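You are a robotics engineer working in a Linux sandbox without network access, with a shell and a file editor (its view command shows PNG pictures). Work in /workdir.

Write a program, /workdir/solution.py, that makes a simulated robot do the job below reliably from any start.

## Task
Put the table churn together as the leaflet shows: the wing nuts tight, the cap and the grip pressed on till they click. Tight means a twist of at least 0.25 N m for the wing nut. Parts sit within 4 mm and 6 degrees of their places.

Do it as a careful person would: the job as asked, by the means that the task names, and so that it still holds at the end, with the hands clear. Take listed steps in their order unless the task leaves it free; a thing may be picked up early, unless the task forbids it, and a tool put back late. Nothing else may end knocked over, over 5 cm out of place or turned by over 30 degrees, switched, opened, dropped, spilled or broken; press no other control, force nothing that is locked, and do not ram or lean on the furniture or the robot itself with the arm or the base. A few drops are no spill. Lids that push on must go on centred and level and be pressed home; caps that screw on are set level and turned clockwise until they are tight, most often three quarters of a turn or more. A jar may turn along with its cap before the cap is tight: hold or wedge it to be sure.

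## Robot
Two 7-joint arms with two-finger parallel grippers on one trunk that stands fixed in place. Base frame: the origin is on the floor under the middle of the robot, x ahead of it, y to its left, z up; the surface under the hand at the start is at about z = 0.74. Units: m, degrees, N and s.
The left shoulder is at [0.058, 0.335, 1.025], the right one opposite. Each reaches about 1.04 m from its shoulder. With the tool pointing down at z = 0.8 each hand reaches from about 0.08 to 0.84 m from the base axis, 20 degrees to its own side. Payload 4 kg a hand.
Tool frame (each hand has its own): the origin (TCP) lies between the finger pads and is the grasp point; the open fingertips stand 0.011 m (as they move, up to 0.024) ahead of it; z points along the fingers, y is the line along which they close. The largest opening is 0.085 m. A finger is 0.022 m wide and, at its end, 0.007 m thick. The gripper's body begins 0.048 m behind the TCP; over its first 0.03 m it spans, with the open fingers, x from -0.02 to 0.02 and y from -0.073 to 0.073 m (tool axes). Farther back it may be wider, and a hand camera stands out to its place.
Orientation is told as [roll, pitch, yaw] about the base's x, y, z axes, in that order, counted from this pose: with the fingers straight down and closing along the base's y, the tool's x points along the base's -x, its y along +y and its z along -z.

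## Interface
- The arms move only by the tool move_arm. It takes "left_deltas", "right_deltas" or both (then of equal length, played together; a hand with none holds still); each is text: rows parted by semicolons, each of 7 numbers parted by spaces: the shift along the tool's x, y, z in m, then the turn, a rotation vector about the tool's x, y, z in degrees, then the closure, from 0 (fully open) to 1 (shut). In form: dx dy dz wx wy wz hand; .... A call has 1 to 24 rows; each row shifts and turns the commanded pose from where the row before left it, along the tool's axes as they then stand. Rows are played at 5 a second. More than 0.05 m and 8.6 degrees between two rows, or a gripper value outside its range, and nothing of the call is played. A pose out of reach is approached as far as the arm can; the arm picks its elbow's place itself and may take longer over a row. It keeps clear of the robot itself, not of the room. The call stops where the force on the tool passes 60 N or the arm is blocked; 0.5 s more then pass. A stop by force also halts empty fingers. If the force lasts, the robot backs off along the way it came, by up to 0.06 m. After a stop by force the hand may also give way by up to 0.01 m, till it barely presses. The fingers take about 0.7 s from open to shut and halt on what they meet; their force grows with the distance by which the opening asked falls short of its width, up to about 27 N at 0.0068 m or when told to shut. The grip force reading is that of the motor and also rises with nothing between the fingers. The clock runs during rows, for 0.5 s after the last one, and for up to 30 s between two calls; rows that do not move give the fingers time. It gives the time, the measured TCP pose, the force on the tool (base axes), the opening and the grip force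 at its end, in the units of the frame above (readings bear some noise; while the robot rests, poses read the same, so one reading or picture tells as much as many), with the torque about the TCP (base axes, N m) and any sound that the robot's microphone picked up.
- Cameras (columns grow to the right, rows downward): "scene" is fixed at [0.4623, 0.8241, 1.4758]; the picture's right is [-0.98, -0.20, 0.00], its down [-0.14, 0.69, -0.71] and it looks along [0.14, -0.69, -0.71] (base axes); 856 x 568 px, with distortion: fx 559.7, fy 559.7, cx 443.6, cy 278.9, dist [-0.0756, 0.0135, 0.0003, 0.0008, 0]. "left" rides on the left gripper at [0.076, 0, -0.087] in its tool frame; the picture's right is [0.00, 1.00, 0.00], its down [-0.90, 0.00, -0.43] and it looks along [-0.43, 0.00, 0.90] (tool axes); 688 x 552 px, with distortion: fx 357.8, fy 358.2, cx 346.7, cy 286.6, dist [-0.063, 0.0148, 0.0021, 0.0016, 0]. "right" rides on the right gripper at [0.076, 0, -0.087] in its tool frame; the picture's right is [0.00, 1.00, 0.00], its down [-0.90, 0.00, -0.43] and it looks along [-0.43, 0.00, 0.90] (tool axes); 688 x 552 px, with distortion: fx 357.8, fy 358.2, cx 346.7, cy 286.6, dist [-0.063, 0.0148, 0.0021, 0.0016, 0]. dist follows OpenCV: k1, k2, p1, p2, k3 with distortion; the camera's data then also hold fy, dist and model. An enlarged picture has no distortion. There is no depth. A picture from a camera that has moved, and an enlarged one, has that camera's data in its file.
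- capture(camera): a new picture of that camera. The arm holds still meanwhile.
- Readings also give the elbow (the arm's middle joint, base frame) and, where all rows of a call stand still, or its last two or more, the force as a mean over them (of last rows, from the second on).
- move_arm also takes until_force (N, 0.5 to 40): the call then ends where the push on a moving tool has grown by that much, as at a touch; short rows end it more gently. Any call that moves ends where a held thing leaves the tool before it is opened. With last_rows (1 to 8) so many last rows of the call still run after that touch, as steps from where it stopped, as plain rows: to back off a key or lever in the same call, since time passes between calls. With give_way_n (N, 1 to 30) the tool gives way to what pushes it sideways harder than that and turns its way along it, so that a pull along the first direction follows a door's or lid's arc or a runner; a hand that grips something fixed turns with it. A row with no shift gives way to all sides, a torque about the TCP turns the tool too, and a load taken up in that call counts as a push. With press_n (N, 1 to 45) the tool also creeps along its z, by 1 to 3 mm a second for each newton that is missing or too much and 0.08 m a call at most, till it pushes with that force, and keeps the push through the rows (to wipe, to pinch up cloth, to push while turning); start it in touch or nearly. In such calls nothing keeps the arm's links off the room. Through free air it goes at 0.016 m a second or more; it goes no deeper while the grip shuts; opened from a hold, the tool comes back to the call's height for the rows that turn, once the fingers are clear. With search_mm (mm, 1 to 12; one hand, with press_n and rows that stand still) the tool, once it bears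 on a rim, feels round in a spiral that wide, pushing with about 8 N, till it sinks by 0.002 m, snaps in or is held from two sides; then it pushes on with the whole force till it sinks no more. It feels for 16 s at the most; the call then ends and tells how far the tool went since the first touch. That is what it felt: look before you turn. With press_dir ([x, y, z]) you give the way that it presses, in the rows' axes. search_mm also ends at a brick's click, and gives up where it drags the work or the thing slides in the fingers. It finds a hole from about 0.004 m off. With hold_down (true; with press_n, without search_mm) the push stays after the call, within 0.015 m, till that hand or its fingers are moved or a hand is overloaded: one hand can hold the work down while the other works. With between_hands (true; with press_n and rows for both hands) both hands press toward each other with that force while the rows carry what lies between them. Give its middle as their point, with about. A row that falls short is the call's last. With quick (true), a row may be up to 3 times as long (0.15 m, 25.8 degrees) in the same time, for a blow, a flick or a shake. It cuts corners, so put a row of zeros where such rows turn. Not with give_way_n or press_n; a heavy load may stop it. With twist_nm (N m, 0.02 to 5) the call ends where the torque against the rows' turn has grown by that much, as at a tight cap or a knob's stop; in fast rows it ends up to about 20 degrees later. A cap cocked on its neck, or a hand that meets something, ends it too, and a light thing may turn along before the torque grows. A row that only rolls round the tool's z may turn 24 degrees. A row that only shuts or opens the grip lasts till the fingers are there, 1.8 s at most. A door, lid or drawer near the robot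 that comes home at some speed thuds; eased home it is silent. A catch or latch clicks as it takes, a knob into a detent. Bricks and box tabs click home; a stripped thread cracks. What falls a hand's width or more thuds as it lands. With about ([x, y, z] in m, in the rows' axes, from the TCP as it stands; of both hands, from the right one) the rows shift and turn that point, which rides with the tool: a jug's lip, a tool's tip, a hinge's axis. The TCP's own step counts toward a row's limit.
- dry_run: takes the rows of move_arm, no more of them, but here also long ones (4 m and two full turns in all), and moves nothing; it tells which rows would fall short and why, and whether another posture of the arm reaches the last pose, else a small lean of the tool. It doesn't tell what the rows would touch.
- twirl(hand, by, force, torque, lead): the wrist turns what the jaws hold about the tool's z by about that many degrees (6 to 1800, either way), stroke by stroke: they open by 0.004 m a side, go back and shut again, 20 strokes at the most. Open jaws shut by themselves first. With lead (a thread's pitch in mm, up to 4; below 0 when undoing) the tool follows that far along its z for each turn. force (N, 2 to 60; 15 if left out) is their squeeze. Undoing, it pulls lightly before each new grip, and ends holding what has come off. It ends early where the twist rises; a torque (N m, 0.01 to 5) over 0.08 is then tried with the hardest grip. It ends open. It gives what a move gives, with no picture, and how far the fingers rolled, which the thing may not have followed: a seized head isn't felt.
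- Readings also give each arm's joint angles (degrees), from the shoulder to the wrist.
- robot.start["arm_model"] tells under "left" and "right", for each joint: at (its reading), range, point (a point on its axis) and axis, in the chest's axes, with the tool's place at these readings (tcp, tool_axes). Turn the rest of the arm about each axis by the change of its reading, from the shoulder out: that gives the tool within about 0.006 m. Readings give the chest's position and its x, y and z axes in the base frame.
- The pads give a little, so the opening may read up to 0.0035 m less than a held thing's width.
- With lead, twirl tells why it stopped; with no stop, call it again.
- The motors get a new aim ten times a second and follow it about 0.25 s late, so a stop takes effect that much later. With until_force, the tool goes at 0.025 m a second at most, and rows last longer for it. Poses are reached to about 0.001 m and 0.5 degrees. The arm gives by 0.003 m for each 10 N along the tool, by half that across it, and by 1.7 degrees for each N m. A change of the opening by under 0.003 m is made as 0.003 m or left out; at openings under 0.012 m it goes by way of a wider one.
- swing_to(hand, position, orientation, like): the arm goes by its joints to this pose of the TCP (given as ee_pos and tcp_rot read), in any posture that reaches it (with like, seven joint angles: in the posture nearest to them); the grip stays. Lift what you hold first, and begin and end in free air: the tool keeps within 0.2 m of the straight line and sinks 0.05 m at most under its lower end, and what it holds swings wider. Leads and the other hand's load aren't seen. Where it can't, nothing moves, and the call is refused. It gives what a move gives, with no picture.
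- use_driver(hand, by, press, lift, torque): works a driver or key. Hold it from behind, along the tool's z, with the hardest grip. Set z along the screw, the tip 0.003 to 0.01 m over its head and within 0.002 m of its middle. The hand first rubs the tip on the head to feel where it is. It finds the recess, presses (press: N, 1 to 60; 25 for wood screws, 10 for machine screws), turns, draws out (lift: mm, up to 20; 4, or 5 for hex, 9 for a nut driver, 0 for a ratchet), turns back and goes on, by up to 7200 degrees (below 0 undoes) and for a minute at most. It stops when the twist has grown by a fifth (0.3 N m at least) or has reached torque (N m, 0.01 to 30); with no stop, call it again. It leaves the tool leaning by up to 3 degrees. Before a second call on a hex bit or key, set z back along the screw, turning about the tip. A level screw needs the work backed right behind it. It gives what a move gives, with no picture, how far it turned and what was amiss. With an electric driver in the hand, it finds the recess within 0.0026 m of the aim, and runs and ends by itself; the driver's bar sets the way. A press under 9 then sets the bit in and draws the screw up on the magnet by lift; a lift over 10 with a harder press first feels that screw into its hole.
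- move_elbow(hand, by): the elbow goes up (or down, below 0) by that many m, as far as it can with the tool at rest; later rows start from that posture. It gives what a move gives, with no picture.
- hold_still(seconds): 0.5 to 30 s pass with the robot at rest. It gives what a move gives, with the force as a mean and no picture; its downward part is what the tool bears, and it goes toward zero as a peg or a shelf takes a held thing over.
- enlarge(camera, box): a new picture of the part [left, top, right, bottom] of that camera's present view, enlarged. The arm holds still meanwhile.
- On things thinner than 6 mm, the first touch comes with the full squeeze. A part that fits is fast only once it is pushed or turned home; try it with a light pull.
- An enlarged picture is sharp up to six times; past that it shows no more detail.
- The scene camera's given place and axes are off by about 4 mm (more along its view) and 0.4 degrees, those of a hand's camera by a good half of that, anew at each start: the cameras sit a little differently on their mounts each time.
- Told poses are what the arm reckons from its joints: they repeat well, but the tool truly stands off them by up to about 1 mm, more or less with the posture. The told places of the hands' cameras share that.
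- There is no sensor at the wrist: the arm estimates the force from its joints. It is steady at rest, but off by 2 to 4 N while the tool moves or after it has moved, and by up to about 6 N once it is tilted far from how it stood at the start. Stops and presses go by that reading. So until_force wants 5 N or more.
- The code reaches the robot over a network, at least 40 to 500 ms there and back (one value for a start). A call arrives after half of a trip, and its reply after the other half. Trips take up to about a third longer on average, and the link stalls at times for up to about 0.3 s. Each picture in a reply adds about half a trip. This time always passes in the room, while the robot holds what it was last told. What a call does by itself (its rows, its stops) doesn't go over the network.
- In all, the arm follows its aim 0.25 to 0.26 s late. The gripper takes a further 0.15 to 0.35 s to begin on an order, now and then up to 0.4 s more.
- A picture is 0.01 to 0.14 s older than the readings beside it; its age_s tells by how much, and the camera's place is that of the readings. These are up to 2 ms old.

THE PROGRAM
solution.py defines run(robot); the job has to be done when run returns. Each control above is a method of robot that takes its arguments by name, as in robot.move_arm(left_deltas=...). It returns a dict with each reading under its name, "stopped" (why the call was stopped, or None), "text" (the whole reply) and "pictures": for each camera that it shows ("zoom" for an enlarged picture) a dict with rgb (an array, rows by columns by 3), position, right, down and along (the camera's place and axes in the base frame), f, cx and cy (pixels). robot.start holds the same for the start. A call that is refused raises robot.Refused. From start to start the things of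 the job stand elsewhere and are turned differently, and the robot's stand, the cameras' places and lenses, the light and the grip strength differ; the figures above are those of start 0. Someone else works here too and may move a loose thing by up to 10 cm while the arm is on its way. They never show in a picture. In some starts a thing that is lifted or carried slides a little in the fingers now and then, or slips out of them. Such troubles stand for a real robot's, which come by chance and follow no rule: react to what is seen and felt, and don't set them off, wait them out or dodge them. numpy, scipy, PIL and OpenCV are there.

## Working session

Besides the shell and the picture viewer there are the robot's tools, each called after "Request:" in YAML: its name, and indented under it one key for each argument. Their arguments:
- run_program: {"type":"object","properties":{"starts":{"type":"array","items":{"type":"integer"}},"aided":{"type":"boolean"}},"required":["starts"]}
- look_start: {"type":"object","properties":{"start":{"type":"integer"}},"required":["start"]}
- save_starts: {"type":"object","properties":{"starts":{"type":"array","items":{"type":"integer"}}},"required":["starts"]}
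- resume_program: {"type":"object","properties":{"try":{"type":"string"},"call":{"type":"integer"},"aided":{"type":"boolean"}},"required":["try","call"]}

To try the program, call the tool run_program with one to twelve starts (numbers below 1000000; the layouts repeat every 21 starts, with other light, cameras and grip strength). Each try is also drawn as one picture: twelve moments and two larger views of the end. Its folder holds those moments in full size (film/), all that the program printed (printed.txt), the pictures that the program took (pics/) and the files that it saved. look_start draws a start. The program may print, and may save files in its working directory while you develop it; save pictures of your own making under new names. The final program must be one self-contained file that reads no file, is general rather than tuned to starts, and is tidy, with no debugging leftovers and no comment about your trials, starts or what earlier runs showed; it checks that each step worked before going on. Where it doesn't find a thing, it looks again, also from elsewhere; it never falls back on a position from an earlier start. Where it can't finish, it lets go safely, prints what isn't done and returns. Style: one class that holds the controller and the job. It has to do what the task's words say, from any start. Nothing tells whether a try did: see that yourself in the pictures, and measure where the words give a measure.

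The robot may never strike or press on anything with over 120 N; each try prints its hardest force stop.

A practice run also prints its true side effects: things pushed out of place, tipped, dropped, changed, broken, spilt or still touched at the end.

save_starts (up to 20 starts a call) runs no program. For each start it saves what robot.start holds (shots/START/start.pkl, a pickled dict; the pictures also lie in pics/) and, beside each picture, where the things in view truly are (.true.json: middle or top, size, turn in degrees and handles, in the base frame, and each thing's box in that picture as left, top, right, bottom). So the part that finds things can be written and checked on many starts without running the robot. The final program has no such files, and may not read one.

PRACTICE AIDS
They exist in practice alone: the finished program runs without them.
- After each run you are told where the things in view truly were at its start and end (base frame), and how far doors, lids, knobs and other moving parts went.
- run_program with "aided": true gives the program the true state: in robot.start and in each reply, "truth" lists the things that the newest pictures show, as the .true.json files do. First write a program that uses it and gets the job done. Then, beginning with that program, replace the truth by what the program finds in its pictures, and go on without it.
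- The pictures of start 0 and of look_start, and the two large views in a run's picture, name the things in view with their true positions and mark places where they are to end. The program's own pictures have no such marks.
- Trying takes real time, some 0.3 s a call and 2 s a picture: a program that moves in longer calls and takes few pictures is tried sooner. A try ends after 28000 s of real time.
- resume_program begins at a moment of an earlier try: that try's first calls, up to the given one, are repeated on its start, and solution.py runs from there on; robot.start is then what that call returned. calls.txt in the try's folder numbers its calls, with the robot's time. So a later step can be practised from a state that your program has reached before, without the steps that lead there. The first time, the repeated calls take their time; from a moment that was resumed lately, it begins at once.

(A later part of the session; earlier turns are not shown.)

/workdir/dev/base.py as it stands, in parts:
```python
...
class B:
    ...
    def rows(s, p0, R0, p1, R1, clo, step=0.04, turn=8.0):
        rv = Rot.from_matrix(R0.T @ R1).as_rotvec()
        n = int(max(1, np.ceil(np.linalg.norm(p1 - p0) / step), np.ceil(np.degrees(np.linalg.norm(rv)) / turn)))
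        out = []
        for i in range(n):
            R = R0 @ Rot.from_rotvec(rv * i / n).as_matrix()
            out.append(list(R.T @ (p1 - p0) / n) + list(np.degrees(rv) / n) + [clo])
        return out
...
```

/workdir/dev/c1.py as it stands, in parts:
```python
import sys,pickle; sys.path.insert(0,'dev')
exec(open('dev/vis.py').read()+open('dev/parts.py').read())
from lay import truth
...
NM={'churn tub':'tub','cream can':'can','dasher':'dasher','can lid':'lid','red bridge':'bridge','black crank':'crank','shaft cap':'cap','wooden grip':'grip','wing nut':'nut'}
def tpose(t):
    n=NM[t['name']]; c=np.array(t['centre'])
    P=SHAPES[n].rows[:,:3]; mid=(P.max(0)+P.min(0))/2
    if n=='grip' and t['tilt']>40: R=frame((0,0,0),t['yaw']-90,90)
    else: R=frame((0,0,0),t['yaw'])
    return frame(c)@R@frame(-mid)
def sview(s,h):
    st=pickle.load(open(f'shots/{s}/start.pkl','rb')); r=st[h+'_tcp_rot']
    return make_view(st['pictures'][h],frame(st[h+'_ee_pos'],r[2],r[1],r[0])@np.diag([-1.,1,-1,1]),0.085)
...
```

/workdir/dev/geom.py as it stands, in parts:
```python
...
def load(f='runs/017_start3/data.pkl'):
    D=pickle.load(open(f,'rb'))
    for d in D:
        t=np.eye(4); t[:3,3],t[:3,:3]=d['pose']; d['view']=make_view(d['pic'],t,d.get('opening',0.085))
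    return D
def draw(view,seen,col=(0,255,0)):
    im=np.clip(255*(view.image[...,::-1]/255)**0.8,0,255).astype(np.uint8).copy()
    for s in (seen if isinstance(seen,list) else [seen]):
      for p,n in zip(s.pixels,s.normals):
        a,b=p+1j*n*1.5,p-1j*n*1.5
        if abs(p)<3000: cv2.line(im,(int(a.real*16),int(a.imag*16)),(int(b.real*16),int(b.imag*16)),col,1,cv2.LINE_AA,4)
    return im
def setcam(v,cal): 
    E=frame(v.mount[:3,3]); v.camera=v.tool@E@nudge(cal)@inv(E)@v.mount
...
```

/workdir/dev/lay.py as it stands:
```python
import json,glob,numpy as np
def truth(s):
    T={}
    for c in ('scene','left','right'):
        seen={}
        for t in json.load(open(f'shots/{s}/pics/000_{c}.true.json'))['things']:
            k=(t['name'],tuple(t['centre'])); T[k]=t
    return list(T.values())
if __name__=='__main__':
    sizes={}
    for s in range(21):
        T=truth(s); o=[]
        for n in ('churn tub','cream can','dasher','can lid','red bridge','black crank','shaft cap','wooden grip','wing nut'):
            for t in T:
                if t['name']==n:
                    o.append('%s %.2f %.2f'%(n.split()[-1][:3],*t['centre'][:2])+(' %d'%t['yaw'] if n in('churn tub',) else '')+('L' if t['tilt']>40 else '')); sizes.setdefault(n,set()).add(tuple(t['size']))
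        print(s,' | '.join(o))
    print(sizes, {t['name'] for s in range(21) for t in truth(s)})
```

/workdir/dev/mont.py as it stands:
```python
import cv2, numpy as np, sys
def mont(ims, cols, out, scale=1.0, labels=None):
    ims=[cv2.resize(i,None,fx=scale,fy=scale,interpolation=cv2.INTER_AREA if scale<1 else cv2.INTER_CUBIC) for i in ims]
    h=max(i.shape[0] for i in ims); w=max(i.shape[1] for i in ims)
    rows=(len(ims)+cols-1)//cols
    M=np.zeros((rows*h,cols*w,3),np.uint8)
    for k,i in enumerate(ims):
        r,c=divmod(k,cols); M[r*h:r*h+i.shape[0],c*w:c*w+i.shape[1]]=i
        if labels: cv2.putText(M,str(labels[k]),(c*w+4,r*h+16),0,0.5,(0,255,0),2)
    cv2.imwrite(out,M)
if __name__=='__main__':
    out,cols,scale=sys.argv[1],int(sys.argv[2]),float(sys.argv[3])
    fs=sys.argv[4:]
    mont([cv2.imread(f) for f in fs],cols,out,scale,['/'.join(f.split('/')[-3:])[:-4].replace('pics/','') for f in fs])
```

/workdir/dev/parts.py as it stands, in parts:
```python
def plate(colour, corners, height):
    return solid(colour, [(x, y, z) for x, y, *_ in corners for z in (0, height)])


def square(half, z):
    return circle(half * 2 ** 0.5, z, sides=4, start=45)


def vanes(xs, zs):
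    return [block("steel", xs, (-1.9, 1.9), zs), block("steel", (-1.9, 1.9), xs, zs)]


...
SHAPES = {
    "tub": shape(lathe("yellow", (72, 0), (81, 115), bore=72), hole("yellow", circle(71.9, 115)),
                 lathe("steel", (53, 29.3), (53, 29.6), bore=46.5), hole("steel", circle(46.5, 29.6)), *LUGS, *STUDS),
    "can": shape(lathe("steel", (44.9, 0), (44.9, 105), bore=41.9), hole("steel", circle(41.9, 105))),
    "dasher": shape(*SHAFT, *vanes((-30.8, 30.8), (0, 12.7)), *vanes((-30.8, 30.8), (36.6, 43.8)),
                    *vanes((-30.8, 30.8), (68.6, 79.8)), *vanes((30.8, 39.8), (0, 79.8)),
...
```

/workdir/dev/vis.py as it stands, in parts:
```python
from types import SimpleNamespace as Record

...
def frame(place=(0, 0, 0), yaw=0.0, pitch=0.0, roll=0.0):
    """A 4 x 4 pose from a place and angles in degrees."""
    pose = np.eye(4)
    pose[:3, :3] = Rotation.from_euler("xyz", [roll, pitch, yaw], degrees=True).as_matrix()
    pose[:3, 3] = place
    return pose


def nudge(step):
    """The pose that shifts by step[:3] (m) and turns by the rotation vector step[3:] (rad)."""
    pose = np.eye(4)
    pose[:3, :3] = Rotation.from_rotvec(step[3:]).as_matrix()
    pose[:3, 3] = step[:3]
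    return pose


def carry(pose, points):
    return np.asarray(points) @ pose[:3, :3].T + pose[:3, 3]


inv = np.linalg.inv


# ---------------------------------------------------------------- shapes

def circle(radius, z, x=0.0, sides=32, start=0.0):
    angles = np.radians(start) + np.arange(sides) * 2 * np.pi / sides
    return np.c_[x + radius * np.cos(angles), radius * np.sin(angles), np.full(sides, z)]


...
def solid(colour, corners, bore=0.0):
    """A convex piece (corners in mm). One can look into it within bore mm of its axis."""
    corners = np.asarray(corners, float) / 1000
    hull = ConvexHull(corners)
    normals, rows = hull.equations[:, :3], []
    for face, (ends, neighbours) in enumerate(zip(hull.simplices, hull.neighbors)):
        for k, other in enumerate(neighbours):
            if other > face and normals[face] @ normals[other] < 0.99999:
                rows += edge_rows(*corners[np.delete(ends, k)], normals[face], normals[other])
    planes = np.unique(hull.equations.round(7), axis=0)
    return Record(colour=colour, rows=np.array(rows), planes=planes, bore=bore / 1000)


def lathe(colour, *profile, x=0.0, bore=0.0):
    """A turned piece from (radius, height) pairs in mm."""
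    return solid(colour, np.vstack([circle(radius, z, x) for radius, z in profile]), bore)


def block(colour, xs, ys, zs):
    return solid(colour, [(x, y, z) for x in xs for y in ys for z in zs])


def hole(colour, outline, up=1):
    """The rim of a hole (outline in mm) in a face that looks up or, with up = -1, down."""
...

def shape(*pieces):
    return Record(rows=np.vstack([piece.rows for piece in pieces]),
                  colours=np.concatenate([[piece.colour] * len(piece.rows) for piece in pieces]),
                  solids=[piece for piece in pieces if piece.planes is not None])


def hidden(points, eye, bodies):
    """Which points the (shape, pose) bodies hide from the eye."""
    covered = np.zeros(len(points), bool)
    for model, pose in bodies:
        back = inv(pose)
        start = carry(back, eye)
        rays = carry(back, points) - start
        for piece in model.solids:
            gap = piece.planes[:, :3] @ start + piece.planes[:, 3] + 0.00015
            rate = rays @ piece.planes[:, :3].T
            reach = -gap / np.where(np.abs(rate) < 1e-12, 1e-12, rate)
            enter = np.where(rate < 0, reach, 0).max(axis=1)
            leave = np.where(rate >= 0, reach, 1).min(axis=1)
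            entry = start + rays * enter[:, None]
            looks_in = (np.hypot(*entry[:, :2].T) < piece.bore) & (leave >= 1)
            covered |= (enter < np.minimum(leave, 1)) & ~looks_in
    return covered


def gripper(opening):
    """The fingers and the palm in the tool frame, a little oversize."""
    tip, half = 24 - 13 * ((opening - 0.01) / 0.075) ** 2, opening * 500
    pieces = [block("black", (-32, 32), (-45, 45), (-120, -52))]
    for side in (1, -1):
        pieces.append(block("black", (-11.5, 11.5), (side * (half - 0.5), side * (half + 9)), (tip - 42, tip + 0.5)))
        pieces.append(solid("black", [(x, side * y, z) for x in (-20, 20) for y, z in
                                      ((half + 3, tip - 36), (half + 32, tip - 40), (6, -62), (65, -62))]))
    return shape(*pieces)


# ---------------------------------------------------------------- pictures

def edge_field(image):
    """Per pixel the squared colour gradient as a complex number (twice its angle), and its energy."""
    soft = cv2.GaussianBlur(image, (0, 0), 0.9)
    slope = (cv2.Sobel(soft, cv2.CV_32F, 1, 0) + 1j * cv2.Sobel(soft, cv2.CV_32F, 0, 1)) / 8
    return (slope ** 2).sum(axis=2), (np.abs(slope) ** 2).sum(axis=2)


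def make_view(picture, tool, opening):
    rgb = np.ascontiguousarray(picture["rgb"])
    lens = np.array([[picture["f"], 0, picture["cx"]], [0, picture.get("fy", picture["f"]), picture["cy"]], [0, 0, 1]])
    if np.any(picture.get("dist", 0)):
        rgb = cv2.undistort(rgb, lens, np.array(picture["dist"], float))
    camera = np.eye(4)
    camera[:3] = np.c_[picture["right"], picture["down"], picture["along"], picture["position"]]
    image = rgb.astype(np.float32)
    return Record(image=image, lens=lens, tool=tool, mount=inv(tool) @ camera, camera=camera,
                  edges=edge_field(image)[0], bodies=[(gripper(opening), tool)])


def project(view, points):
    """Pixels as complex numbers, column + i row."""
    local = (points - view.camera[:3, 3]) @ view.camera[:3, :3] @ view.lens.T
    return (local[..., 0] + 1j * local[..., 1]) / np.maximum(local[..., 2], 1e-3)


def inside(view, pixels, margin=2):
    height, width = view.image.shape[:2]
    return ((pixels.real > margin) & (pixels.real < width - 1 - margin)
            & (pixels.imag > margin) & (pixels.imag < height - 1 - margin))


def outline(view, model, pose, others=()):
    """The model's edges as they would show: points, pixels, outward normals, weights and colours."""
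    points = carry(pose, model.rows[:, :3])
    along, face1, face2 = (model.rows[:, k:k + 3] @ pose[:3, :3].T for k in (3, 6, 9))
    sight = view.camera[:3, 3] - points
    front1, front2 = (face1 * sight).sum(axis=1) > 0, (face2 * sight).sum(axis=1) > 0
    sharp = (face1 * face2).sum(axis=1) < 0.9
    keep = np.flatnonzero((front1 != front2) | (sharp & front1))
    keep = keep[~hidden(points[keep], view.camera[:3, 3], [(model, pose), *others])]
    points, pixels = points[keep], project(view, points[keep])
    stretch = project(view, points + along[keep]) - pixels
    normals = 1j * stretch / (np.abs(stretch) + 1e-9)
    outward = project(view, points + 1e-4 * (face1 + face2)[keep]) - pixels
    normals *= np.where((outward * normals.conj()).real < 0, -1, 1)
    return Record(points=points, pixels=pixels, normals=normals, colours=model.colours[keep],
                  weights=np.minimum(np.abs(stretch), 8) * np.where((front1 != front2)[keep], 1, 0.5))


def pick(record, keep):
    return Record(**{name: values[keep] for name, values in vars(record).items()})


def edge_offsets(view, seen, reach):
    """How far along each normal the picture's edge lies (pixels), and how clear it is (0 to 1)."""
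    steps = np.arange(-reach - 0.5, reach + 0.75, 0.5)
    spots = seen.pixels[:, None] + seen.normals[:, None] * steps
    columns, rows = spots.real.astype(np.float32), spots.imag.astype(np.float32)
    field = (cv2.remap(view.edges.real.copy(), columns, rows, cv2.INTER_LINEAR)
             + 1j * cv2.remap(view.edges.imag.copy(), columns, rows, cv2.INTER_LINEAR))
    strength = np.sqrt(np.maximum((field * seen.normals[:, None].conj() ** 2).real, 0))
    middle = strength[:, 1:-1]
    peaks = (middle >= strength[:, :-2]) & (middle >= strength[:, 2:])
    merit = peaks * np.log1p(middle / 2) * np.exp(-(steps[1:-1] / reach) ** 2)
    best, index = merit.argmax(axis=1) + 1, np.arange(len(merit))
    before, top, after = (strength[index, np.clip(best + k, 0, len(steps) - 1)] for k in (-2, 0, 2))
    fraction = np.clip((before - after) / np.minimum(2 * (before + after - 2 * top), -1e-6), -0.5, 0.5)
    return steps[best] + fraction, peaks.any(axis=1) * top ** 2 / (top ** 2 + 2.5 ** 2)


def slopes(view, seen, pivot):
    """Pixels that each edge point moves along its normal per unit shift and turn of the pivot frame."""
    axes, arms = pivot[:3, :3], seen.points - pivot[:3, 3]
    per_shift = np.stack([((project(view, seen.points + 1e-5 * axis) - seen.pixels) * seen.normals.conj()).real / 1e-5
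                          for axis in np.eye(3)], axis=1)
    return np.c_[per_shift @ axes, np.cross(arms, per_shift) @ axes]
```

```bash
cd /workdir; python3 - <<'E'
s=open('dev/vis.py').read()
s=s.replace('''    return Record(colour=colour, rows=np.array(rows), planes=planes, bore=bore / 1000)''','''    return Record(colour=colour, rows=np.array(rows), corners=corners, planes=planes, bore=bore / 1000)''')
s=s.replace('''colours=np.concatenate([[piece.colour] * len(piece.rows) for piece in pieces]),''','''colours=np.concatenate([[COLOURS.index(piece.colour)] * len(piece.rows) for piece in pieces]),''')
s=s.replace('''# ---------------------------------------------------------------- shapes
''','''# ---------------------------------------------------------------- shapes

COLOURS = ("red", "blue", "yellow", "brass", "brown", "black", "steel", "wood")

''')
s=s.replace('(-120, -52)','(-85, -52)')
s=s.replace('''def make_view(''','''def colour_maps(image):
    """How well each pixel fits each of COLOURS, from 0 to 1."""
    hue, saturation, value = cv2.split(cv2.cvtColor(cv2.GaussianBlur(image, (0, 0), 0.7) / 255, cv2.COLOR_RGB2HSV))

    def ramp(values, none, full):
        return np.clip((values - none) / (full - none), 0, 1)

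    def tint(middle, width, least):
        off = np.abs((hue - middle + 180) % 360 - 180)
        return ramp(off, width + 6, width) * ramp(saturation, least - 0.18, least)

    return np.stack([tint(3, 11, 0.6), tint(215, 18, 0.55), tint(50, 10, 0.5), tint(39, 7, 0.7), tint(20, 7, 0.62),
                     ramp(value, 0.27, 0.18), ramp(saturation, 0.45, 0.28) * ramp(value, 0.1, 0.17),
                     np.maximum(tint(42, 14, 0.45), tint(48, 14, 0.22) * ramp(value, 0.85, 0.95))])


def make_view(''')
s=s.replace('''edges=edge_field(image)[0], bodies=[(gripper(opening), tool)])''','''edges=edge_field(image)[0], bodies=[(gripper(opening), tool)], levels={})''')
s+='''

def level(view, shrink):
    """The view shrunk by a whole factor, with its colours and a broad edge field for searching."""
    if shrink not in view.levels:
        image = cv2.resize(view.image, None, fx=1 / shrink, fy=1 / shrink, interpolation=cv2.INTER_AREA)
        lens = np.array([[1, 0, 0.5 - shrink / 2], [0, 1, 0.5 - shrink / 2], [0, 0, shrink]]) @ view.lens / shrink
        field, energy = edge_field(image)
        real, imag, energy = (cv2.GaussianBlur(plane, (0, 0), 1.1) for plane in (field.real, field.imag, energy))
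        small = Record(image=image, lens=lens, camera=view.camera, edges=(real + 1j * imag) / (energy + 6))
        free = np.zeros(image.shape[:2], np.uint8)
        free[1:-1, 1:-1] = 1
        for model, pose in view.bodies:
            for piece in model.solids:
                pixels = project(small, carry(pose, piece.corners))
                cv2.fillConvexPoly(free, cv2.convexHull(np.c_[pixels.real, pixels.imag].round().astype(np.int32)), 0)
        small.colours = colour_maps(image) * free
        view.levels[shrink] = small
    view.levels[shrink].camera = view.camera
    return view.levels[shrink]


def lookup(view, pixels):
    height, width = view.image.shape[:2]
    return (np.clip(pixels.imag + 0.5, 0, height - 1).astype(int), np.clip(pixels.real + 0.5, 0, width - 1).astype(int))


def pixels_per_metre(view, point):
    return view.lens[0, 0] / max((point - view.camera[:3, 3]) @ view.camera[:3, 2], 0.03)


def best_match(view, model, poses, shifts, step, others=()):
    """(score, pose) of the shifted pose whose edges best lie on picture edges of the right colour."""
    middle = carry(poses[0], model.rows[:, :3].mean(axis=0))
    small = level(view, max(1, round(step * pixels_per_metre(view, middle) / 2.5)))
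    best = (0.0, poses[0])
    for pose in poses:
        seen = outline(small, model, pose, others)
        if len(shifts) < 2000 and others:
            seen = pick(seen, inside(small, seen.pixels))
        if len(seen.points) < 12:
            continue
        total = np.cumsum(seen.weights)
        seen = pick(seen, np.searchsorted(total, (np.arange(90) + 0.5) / 90 * total[-1]))
        pixels = project(small, seen.points + shifts[:, None])
        colour = small.colours[(seen.colours, *lookup(small, pixels - 1.7 * seen.normals))]
        edge = (small.edges[lookup(small, pixels)] * seen.normals.conj() ** 2).real
        scores = (colour * np.maximum(edge, 0)).mean(axis=1)
        if scores.max() > best[0]:
            best = (scores.max(), frame(shifts[scores.argmax()]) @ pose)
    return best


def refine(views, model, pose, freedom, reaches, others=()):
    """Moves the pose till the model's edges lie on those of the views.

    freedom is a frame and the leeway along (m) and about (degrees) its axes; reaches are the
    distances (m) within which edges are sought, pass by pass."""
    pivot, leeway = freedom
    stiffness, moved, start = 1 / np.r_[leeway[:3], np.radians(leeway[3:])] ** 2, np.zeros(6), pose
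    for reach in reaches:
        normal, pull = np.diag(stiffness), -stiffness * moved
        for view in views:
            seen, offsets, weights = residuals(view, model, pose, reach, others)
            rates = slopes(view, seen, pivot)
            normal, pull = normal + rates.T @ (rates * weights[:, None]), pull + rates.T @ (weights * offsets)
        moved = moved + np.linalg.solve(normal, pull)
        pose = pivot @ nudge(moved) @ inv(pivot) @ start
    return pose


def residuals(view, model, pose, reach, others=()):
    """The visible edge points, how far off (pixels) the picture's edges lie, and the weight of each."""
    seen = outline(view, model, pose, [*view.bodies, *others])
    seen = pick(seen, inside(view, seen.pixels, 4))
    if not len(seen.points):
        return seen, np.zeros(0), np.zeros(0)
    reach = max(2, round(reach * pixels_per_metre(view, seen.points.mean(axis=0))))
    offsets, clear = edge_offsets(view, seen, reach)
    return seen, offsets, seen.weights / 8 * clear / (1 + (offsets / (0.35 * reach)) ** 2) ** 2


def support(view, model, pose, others=()):
    """The share of the model's visible edges that the picture shows in place and in colour."""
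    seen = outline(view, model, pose, [*view.bodies, *others])
    seen = pick(seen, inside(view, seen.pixels, 4))
    if len(seen.points) < 12:
        return 0.0
    near = max(1.0, 0.0004 * pixels_per_metre(view, seen.points.mean(axis=0)))
    offsets, clear = edge_offsets(view, seen, round(near) + 1)
    full = level(view, 1)
    colour = full.colours[(seen.colours, *lookup(full, seen.pixels - (near + 1) * seen.normals))]
    return float(np.average(clear * (np.abs(offsets) < near) * np.sqrt(colour), weights=seen.weights))


def grid(step, *halves):
    axes = [np.arange(-round(half / step), round(half / step) + 1) * step for half in halves]
    return np.stack(np.meshgrid(*axes, indexing="ij"), axis=-1).reshape(-1, len(halves))


def search(view, model, rests, turns, step, centre, radius):
    """(score, pose) of the likeliest places of a part that rests within radius of centre, the best first."""
    places = centre + grid(step, radius, radius, 0)
    size = np.ptp(model.rows[:, :3], axis=0).max()
    small, found = level(view, 2), []
    spread = max(3, round(0.6 * size * pixels_per_metre(small, centre)))
    presence = cv2.blur(small.colours[np.bincount(model.colours).argmax()], (spread, spread))
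    for rest in rests:
        pixels = project(small, places + carry(rest, model.rows[:, :3].mean(axis=0)) * [0, 0, 1])
        likely = places[inside(small, pixels) & (presence[lookup(small, pixels)] > 0.12)]
        cells = np.round((likely - centre) / 0.1)
        for cell in np.unique(cells, axis=0):
            here = likely[(cells == cell).all(axis=1)]
            poses = [frame(here.mean(axis=0), turn) @ rest for turn in turns]
            found.append(best_match(view, model, poses, here - here.mean(axis=0), step))
    ranked = []
    for _, pose in sorted(found, key=lambda entry: -entry[0])[:5]:
        leeway = (0.01, 0.01, 0.002, 0.01, 0.01, 10)
        pose = refine([view], model, pose, (frame(pose[:3, 3]), leeway), (0.004, 0.003, 0.002, 0.001))
        ranked.append((best_match(view, model, [pose], np.zeros((1, 3)), 0.002)[0] * 0.5
                       + support(view, model, pose) * 0.5, pose))
    return sorted(ranked, key=lambda entry: -entry[0])
'''
open('dev/vis.py','w').write(s)
E
cat > dev/t1.py <<'E'
import sys,time; sys.path.insert(0,'dev')
from c1 import *
from geom import draw
from mont import mont
CFG={'tub':(180,6,.006),'can':(1,5,.004),'dasher':(90,7.5,.004),'lid':(1,5,.005),'bridge':(180,4,.005),'crank':(360,8,.003),'cap':(1,5,.003),'grip':(1,5,.003),'nut':(180,15,.0025)}
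tm={}; R={}
for s in eval(sys.argv[1]):
    T=truth(s); ims=[]
    for h,names in (('left',['tub','can','dasher','lid']),('right',['bridge','crank','cap','grip','nut'])):
        v=sview(s,h); seen=[]
        for n in names:
            t0=time.time(); per,dt,step=CFG[n]; m=SHAPES[n]; P=m.rows[:,:3]; mid=(P.max(0)+P.min(0))/2
            c=np.array([0.58,0.2 if h=='left' else -0.25,0.742])
            F=search(v,m,[frame(-mid*[1,1,0])],np.arange(0,per,dt),step,c,0.3)
            if n=='grip': F=sorted(F+search(v,m,[frame((0,0,.0125),0,90)@frame(-mid)],np.arange(0,360,15),step,c,0.3),key=lambda e:-e[0])
            tm[n]=tm.get(n,0)+time.time()-t0
            tp=[tpose(t) for t in T if NM.get(t['name'])==n]
            so=outline(v,m,tp[0]); vis=(inside(v,so.pixels)&~hidden(so.points,v.camera[:3,3],v.bodies)).mean()
            err=[min(np.linalg.norm(p[:3,3]-q[:3,3]) for q in tp) for _,p in F]
            good=max([f[0] for f,e in zip(F,err) if e<0.009],default=0); bad=max([f[0] for f,e in zip(F,err) if e>=0.009],default=0)
            R.setdefault(n,[]).append((s,round(vis,1),round(good,2),round(bad,2)))
            if F: seen.append(outline(v,m,F[0][1]))
        cv2.imwrite(f'view/d{s}{h[0]}.png',draw(v,seen))
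for n,r in R.items():
    r=np.array(r); k=r[:,1]>=0.8
    print('%-7s t %.1f n %d good min/med %.2f %.2f bad max %.2f'%(n,tm[n]/len(r),k.sum(),r[k,2].min(),np.median(r[k,2]),r[:,3].max()),[tuple(x) for x in r.tolist() if x[2]<x[3]+0.12 and x[1]>=0.6])
E
export OMP_NUM_THREADS=1 OPENBLAS_NUM_THREADS=1; (time python3 dev/t1.py "range(0,10)") & python3 dev/t1.py "range(10,21)" > /tmp/o2; wait; cat /tmp/o2
```

```text
tub     t 4.7 n 10 good min/med 0.00 0.58 bad max 0.41 [(4.0, 1.0, 0.0, 0.24), (9.0, 0.9, 0.0, 0.41)]
can     t 0.1 n 3 good min/med 0.67 0.69 bad max 0.38 [(6.0, 0.6, 0.38, 0.33)]
dasher  t 2.5 n 8 good min/med 0.43 0.53 bad max 0.43 [(2.0, 1.0, 0.43, 0.43)]
lid     t 0.1 n 10 good min/med 0.89 0.92 bad max 0.30 []
bridge  t 0.6 n 10 good min/med 0.54 0.94 bad max 0.52 []
crank   t 5.6 n 10 good min/med 0.73 0.77 bad max 0.44 []
cap     t 0.0 n 10 good min/med 0.85 0.89 bad max 0.40 []
grip    t 0.3 n 10 good min/med 0.00 0.48 bad max 0.77 [(0.0, 1.0, 0.46, 0.35), (2.0, 1.0, 0.0, 0.77), (3.0, 1.0, 0.4, 0.44), (6.0, 1.0, 0.0, 0.58), (7.0, 1.0, 0.0, 0.52)]
nut     t 0.7 n 10 good min/med 0.00 0.45 bad max 0.45 [(1.0, 1.0, 0.47, 0.39), (2.0, 1.0, 0.47, 0.39), (3.0, 1.0, 0.0, 0.32), (4.0, 1.0, 0.41, 0.36), (6.0, 1.0, 0.0, 0.45), (7.0, 1.0, 0.43, 0.34), (9.0, 1.0, 0.0, 0.37)]
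tub     t 4.9 n 8 good min/med 0.00 0.60 bad max 0.29 [(12.0, 1.0, 0.0, 0.14), (16.0, 1.0, 0.0, 0.1)]
can     t 0.1 n 6 good min/med 0.53 0.71 bad max 0.35 []
dasher  t 2.7 n 10 good min/med 0.43 0.55 bad max 0.40 []
lid     t 0.1 n 11 good min/med 0.88 0.92 bad max 0.28 []
bridge  t 0.7 n 11 good min/med 0.66 0.89 bad max 0.51 []
crank   t 5.4 n 11 good min/med 0.72 0.81 bad max 0.36 []
cap     t 0.0 n 11 good min/med 0.81 0.88 bad max 0.31 []
grip    t 0.4 n 11 good min/med 0.00 0.58 bad max 0.77 [(18.0, 1.0, 0.0, 0.77), (20.0, 1.0, 0.32, 0.42)]
nut     t 1.6 n 11 good min/med 0.00 0.00 bad max 0.44 [(10.0, 1.0, 0.0, 0.38), (11.0, 1.0, 0.0, 0.36), (12.0, 1.0, 0.0, 0.39), (13.0, 1.0, 0.0, 0.41), (14.0, 1.0, 0.0, 0.37), (17.0, 1.0, 0.0, 0.44), (19.0, 1.0, 0.0, 0.4), (20.0, 1.0, 0.0, 0.39)]
real	2m29.041s
user	2m27.399s
sys	0m0.283s
```

```bash
cd /workdir; python3 dev/mont.py view/a.png 3 0.9 view/d4l.png view/d9l.png view/d2l.png view/d2r.png view/d3r.png view/d20r.png
```

```text
(no output)
```

View /workdir/view/a.png

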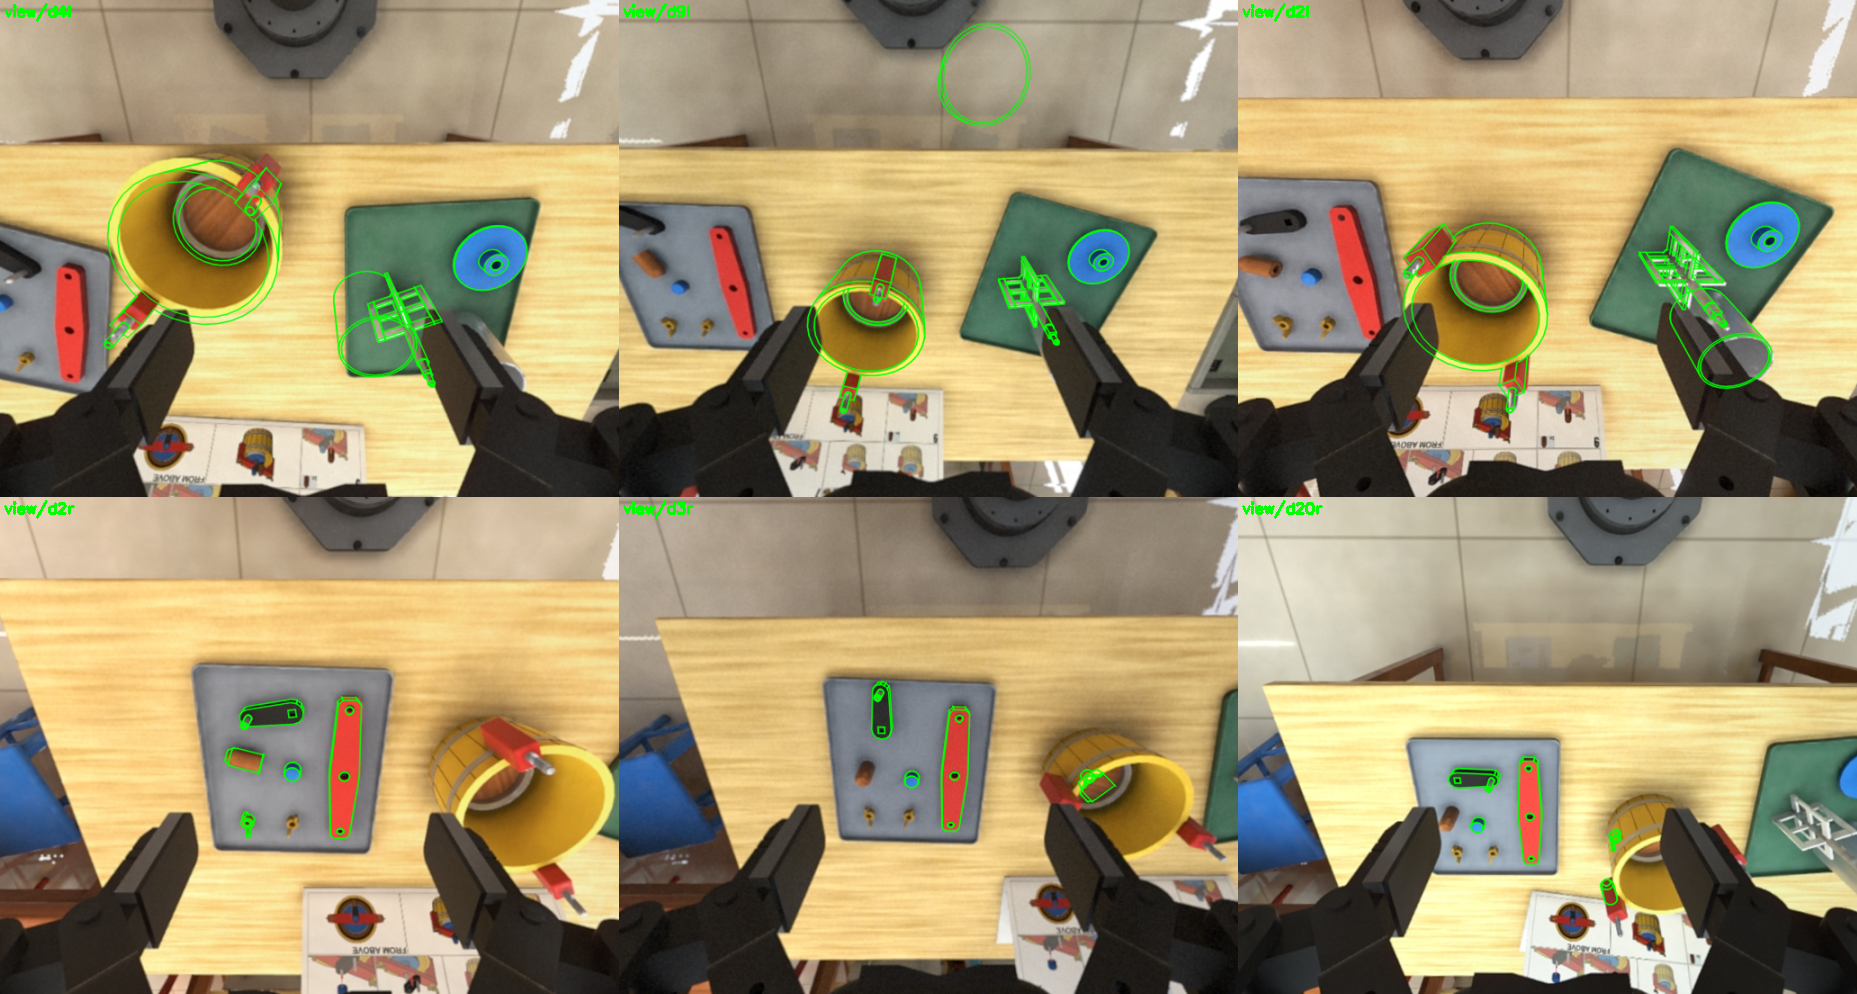

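```bash
cd /workdir; python3 - <<'E'
s=open('dev/vis.py').read()
a=s.index('def gripper('); b=s.index('# ---------------------------------------------------------------- pictures')
s=s[:a]+'''def fingertip(opening):
    """How far the fingertips stand ahead of the TCP."""
    return 0.024 - 0.013 * ((opening - 0.01) / 0.075) ** 2


def gripper(opening):
    """The fingers, their links and the palm in the tool frame, a little oversize."""
    tip, half = fingertip(opening) * 1000, opening * 500
    pieces = [block("black", (-38, 38), (-30, 30), (-85, -60))]
    for side in (1, -1):
        pieces.append(block("black", (-11.8, 11.8), (side * (half - 0.8), side * (half + 9)), (tip - 42, tip + 0.8)))
        pieces.append(solid("black", [(x, side * y, z) for x, y, z in (
            *[(x, half + y, tip - z) for x in (-15, 15) for y, z in ((4, 30), (14, 28), (34, 50))],
            *[(x, y, z) for x in (-21, 21) for y, z in ((half + 1, tip - 44), (4, -72), (half + 34, -80))])]))
    return shape(*pieces)


'''+s[b:]
open('dev/vis.py','w').write(s)
E
cat > dev/t2.py <<'E'
from geom import *
D=load(); cal=pickle.load(open('dev/calL.pkl','rb')); ims=[]
for d in [D[0]]+D[40:45]:
    v=d['view']; setcam(v,cal); ims.append(draw(v,outline(v,*v.bodies[0]))[280:])
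mont(ims,2,'view/a.png',1.2)
E
python3 dev/t2.py
```

```text
(no output)
```

View /workdir/view/a.png

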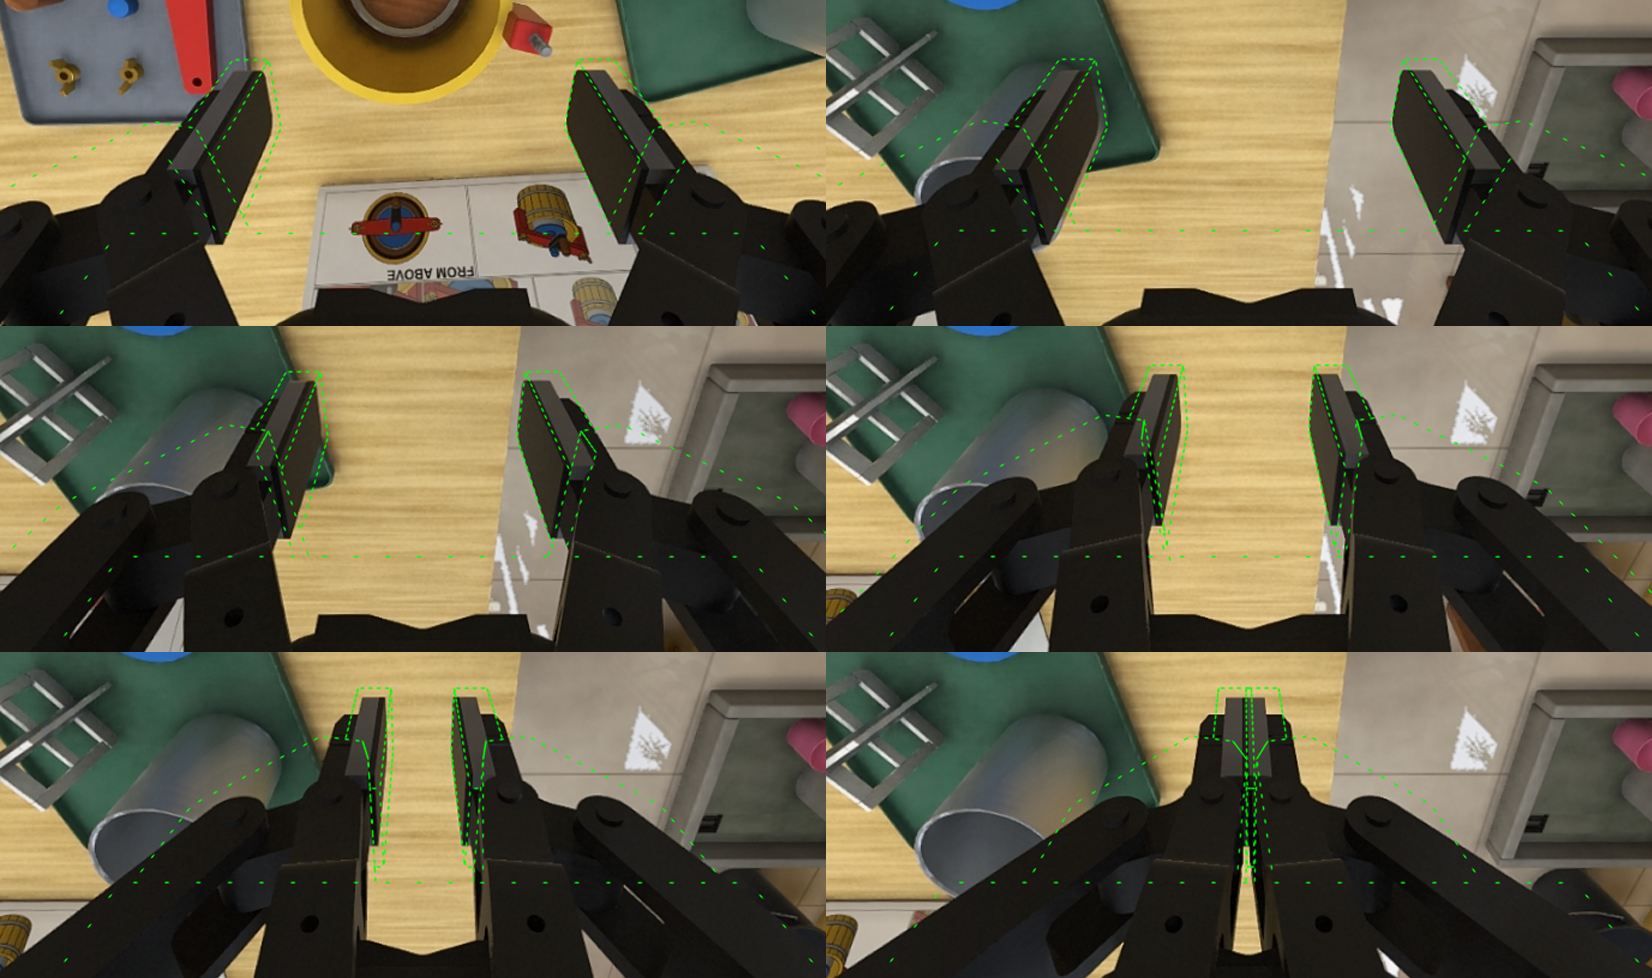

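```bash
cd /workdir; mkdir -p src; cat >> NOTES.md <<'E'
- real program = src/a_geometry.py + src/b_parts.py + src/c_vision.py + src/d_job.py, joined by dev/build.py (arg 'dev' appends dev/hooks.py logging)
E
python3 - <<'E'
s=open('dev/vis.py').read()
i=s.index('def hidden('); j=s.index('def fingertip('); k=s.index('# ---------------------------------------------------------------- pictures')
head='''"""Puts the table churn together in the order of its leaflet.

Each part is found by fitting a model of its edges to the hand cameras' pictures. It is measured
again in the fingers, lowered onto its measured place till it is felt, and checked by sight.
"""
'''
geo=s[:j].replace('''inv = np.linalg.inv
''','''def heading(pose):
    """The yaw of a part or a tool, taken from its y axis."""
    return np.degrees(np.arctan2(-pose[0, 1], pose[1, 1]))


def lean(pose):
    """Degrees by which a part's axis is off the vertical."""
    return np.degrees(np.arccos(np.clip(pose[2, 2], -1, 1)))


def raised(pose, height):
    return frame((0, 0, height)) @ pose


def apart(pose, other):
    return np.linalg.norm(pose[:2, 3] - other[:2, 3])


def wrap(angle, period=360):
    return (angle + period / 2) % period - period / 2


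def grid(step, *halves):
    axes = [np.arange(-round(half / step), round(half / step) + 1) * step for half in halves]
    return np.stack(np.meshgrid(*axes, indexing="ij"), axis=-1).reshape(-1, len(halves))


inv = np.linalg.inv
DOWN = np.diag([-1.0, 1.0, -1.0, 1.0])
''').replace('''def shape(*pieces):
    return Record(rows=np.vstack([piece.rows for piece in pieces]),''','''def shape(*pieces):
    rows = np.vstack([piece.rows for piece in pieces])
    low, high = rows[:, :3].min(axis=0), rows[:, :3].max(axis=0)
    return Record(rows=rows, points=rows[:, :3], middle=(low + high) / 2, size=np.linalg.norm(high - low),''')
open('src/a_geometry.py','w').write(head+geo.rstrip()+'\n')
p=open('dev/parts.py').read()
a=p.index('STUDS =')
open('src/a_geometry.py','a').write(p[:a].split('def vanes')[0].rstrip()+'\n')
v=s[k:]
v=v[:v.index('def best_match(')]
open('src/c_vision.py','w').write('\n\n'+v)
E
cat > src/b_parts.py <<'E'


def fingertip(opening):
    """How far the fingertips stand ahead of the TCP."""
    return 0.024 - 0.013 * ((opening - 0.01) / 0.075) ** 2


@lru_cache(maxsize=None)
def gripper(millimetres):
    """The fingers, their links and the palm in the tool frame, a little oversize."""
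    tip, half = fingertip(millimetres / 1000) * 1000, millimetres / 2
    pieces = [block("black", (-33, 33), (-30, 30), (-85, -63))]
    for side in (1, -1):
        pad = [(x, half + y, tip - z) for x in (-11.8, 11.8) for y, z in ((-0.8, -0.5), (8, -0.5), (14, 16), (14, 40), (-0.8, 40))]
        link = [(x, half + y, tip - z) for x in (-15, 15) for y, z in ((4, 34), (14, 33), (33, 54))]
        link += [(x, y, z) for x in (-21, 21) for y, z in ((half + 1, tip - 46), (4, -72), (half + 34, -80))]
        pieces += [solid("black", np.array(corners) * [1, side, 1]) for corners in (pad, link)]
    return shape(*pieces)


WRIST_AND_CAMERA = shape(lathe("black", (45, -300), (45, -75)), block("black", (40, 102), (-28, 28), (-125, -62)))


# ---------------------------------------------------------------- the churn

def vanes(xs, zs):
    return [block("steel", xs, (-1.9, 1.9), zs), block("steel", (-1.9, 1.9), xs, zs)]


def stud(x, foot):
    return lathe("steel", (4, foot), (4, 167.6), (3, 170), x=x)


SHAFT_END = (solid("steel", np.vstack([square(4.3, 134), square(4.3, 148.5), square(3, 151)])),
             lathe("steel", (3, 151), (3, 161.5), (1.5, 164)))
SHAPES = {
    "tub": shape(lathe("yellow", (72, 0), (81, 115), bore=72), hole("yellow", circle(71.9, 115)),
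                 lathe("steel", (53, 29.3), (53, 29.6), bore=46.5), hole("steel", circle(46.5, 29.6)),
                 *[block("red", (side * 79.2, side * 102.4), (-10.4, 10.4), (74, 142.5)) for side in (1, -1)],
                 stud(93, 142.5), stud(-93, 142.5)),
    "can": shape(lathe("steel", (44.9, 0), (44.9, 105), bore=41.9), hole("steel", circle(41.9, 105))),
    "dasher": shape(lathe("steel", (6, 0), (6, 134)), *SHAFT_END, *vanes((-30.8, 30.8), (0, 12.7)),
                    *vanes((-30.8, 30.8), (36.6, 43.8)), *vanes((-30.8, 30.8), (68.6, 79.8)),
                    *vanes((30.8, 39.8), (0, 79.8)), *vanes((-39.8, -30.8), (0, 79.8))),
    "lid": shape(lathe("blue", (40, 0), (41, 8)), lathe("blue", (46.9, 8), (46.9, 11)),
                 lathe("blue", (14.9, 11), (14.9, 27)), hole("blue", circle(6.9, 27))),
    "bridge": shape(plate("red", [(a * x, b * y) for x, y in ((106, 9), (100, 14), (7, 19.8))
                                  for a in (1, -1) for b in (1, -1)], 14),
                    *[hole("red", circle(radius, 14, x)) for radius, x in ((6.9, 0), (4.75, 93), (4.75, -93))]),
    "nut": shape(lathe("brass", (9, 0), (9, 10.5)), hole("brass", circle(4.4, 10.5)), hole("brass", circle(4.4, 0), -1),
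                 *[solid("brass", [(side * x, y, z) for y in (2, -2) for x, z in
                                   ((7, 2.2), (16.5, 6), (18.9, 19.3), (12.9, 19.3), (7, 10.5))]) for side in (1, -1)]),
    "crank": shape(plate("black", np.vstack([circle(14, 0, sides=12), circle(11, 0, 55, sides=12)]), 15),
                   hole("black", square(4.65, 15)), hole("black", square(4.65, 0), -1),
                   lathe("steel", (4, 15), (4, 42.8), (2.5, 45), x=55)),
    "cap": shape(lathe("blue", (11, 0), (11, 12), (10.2, 14.7), (5, 16))),
    "grip": shape(lathe("brown", (12.5, 0), (12.5, 34.5), (11.5, 40.5), (7.5, 46))),
    "stud": shape(stud(0, 156)),
    "shaft end": shape(*SHAFT_END),
}


def part(model, hand, period, step, seat, width=0.0, tips=0.0, opening=0.0):
    """period: the turn after which it looks the same (0 if round). step: the grid it is sought on.
    seat: its foot above the table when fitted. It is held where it is this wide, with the
    fingertips this far above its foot, and the fingers come down at this opening."""
    return Record(model=SHAPES[model], hand=hand, period=period, step=step, seat=seat,
                  width=width, tips=tips, opening=opening)


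PARTS = {
    "tub": part("tub", "left", 180, 0.006, 0.0),
    "can": part("can", "left", 0, 0.004, 0.014, 0.003, 0.077, 0.03),
    "dasher": part("dasher", "left", 90, 0.004, 0.018, 0.012, 0.108, 0.04),
    "lid": part("lid", "left", 0, 0.005, 0.111, 0.0298, 0.014, 0.055),
    "bridge": part("bridge", "right", 180, 0.005, 0.142, 0.0396, 0.003, 0.062),
    "first nut": part("nut", "right", 180, 0.002, 0.156, 0.018, 0.003, 0.036),
    "second nut": part("nut", "right", 180, 0.002, 0.156, 0.018, 0.003, 0.036),
    "crank": part("crank", "right", 360, 0.003, 0.156, 0.028, 0.003, 0.046),
    "cap": part("cap", "right", 0, 0.003, 0.171, 0.022, 0.004, 0.04),
    "grip": part("grip", "right", 0, 0.003, 0.171, 0.025, 0.02, 0.043),
}
STUD_AT = {"first nut": 0.093, "second nut": -0.093}
CRANK_THROW = 0.055
THREAD_PITCH = 0.0012
TABLE = 0.74
ARM = 0.722
HAND = 0.3095
SIDES = {"left": 1, "right": -1}
E
sed -i 's/^from types import/from functools import lru_cache\nfrom types import/' src/a_geometry.py
python3 - <<'E'
s=open('/workdir/src/c_vision.py').read()
s=s.replace('bodies=[(gripper(opening), tool)]','bodies=[(gripper(round(opening * 1000)), tool)]')
s=s.replace('def make_view(picture, tool, opening):','def make_view(picture, tool, opening):\n    """A picture without distortion, with the camera\'s pose and the gripper that stands in it."""')
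s=s.replace('''    return Record(image=image, lens=lens, tool=tool, mount=inv(tool) @ camera, camera=camera,
                  edges=edge_field(image)[0],''','''    field = edge_field(image)[0]
    return Record(image=image, lens=lens, tool=tool, mount=inv(tool) @ camera, camera=camera,
                  edges=np.dstack([field.real, field.imag]),''')
s=s.replace('''    columns, rows = spots.real.astype(np.float32), spots.imag.astype(np.float32)
    field = (cv2.remap(view.edges.real.copy(), columns, rows, cv2.INTER_LINEAR)
             + 1j * cv2.remap(view.edges.imag.copy(), columns, rows, cv2.INTER_LINEAR))
''','''    field = cv2.remap(view.edges, spots.real.astype(np.float32), spots.imag.astype(np.float32), cv2.INTER_LINEAR) @ [1, 1j]
''')
s=s.replace('carry(pose, model.rows[:, :3])','carry(pose, model.points)')
s=s.replace('''def project(view''','''def mount_frame(view):
    """The tool's axes at the camera's place: the frame in which the camera's mount is corrected."""
    return view.tool @ frame(view.mount[:3, 3])


def correct(view, mount_error):
    pivot = mount_frame(view)
    view.camera = pivot @ nudge(mount_error) @ inv(pivot) @ view.tool @ view.mount
    return view


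def project(view''')
s+='''def visible(view, model, pose, others):
    seen = outline(view, model, pose, [*view.bodies, *others])
    return pick(seen, inside(view, seen.pixels, 4))


def best_match(view, model, poses, shifts, step, others=None):
    """(score, pose) of the shifted pose whose edges best lie on picture edges of the right colour.

    With others (bodies that may hide it), only what is in sight at the unshifted pose counts."""
    small = level(view, max(1, round(step * pixels_per_metre(view, carry(poses[0], model.middle)) / 2.5)))
    best = (0.0, poses[0])
    for pose in poses:
        seen = outline(view, model, pose) if others is None else visible(view, model, pose, others)
        if len(seen.points) < 12:
            continue
        total = np.cumsum(seen.weights)
        seen = pick(seen, np.searchsorted(total, (np.arange(90) + 0.5) / 90 * total[-1]))
        pixels = project(small, seen.points + shifts[:, None])
        colour = small.colours[(seen.colours, *lookup(small, pixels - 1.5 * seen.normals))]
        edge = (small.edges[lookup(small, pixels)] * seen.normals.conj() ** 2).real
        scores = (colour * np.maximum(edge, 0)).mean(axis=1)
        if scores.max() > best[0]:
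            best = (scores.max(), frame(shifts[scores.argmax()]) @ pose)
    return best


def residuals(view, model, pose, reach, others=()):
    """The visible edge points, how far off (pixels) the picture's edges lie, and the weight of each."""
    seen = visible(view, model, pose, others)
    if not len(seen.points):
        return seen, np.zeros(0), np.zeros(0)
    reach = max(2, round(reach * pixels_per_metre(view, seen.points.mean(axis=0))))
    offsets, clear = edge_offsets(view, seen, reach)
    return seen, offsets, seen.weights / 8 * clear / (1 + (offsets / (0.35 * reach)) ** 2) ** 2


def refine(view, model, pose, pivot, leeway, others=()):
    """The pose at which the model's edges lie on the picture's.

    leeway tells how far it may plausibly move along (mm) and about (degrees) the pivot's axes."""
    stiffness, moved, start = 1 / np.r_[np.divide(leeway[:3], 1000), np.radians(leeway[3:])] ** 2, np.zeros(6), pose
    for reach in (0.003, 0.002, 0.0015, 0.001, 0.0007, 0.0005):
        seen, offsets, weights = residuals(view, model, pose, reach, others)
        rates = slopes(view, seen, pivot)
        moved += np.linalg.solve(np.diag(stiffness) + rates.T @ (rates * weights[:, None]),
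                                 rates.T @ (weights * offsets) - stiffness * moved)
        pose = pivot @ nudge(moved) @ inv(pivot) @ start
    return pose


def support(view, model, pose, others=()):
    """The share of the model's visible edges that the picture shows in place and in colour."""
    seen = visible(view, model, pose, others)
    if len(seen.points) < 12:
        return 0.0
    near = max(1.0, 0.0004 * pixels_per_metre(view, seen.points.mean(axis=0)))
    offsets, clear = edge_offsets(view, seen, round(near) + 1)
    full = level(view, 1)
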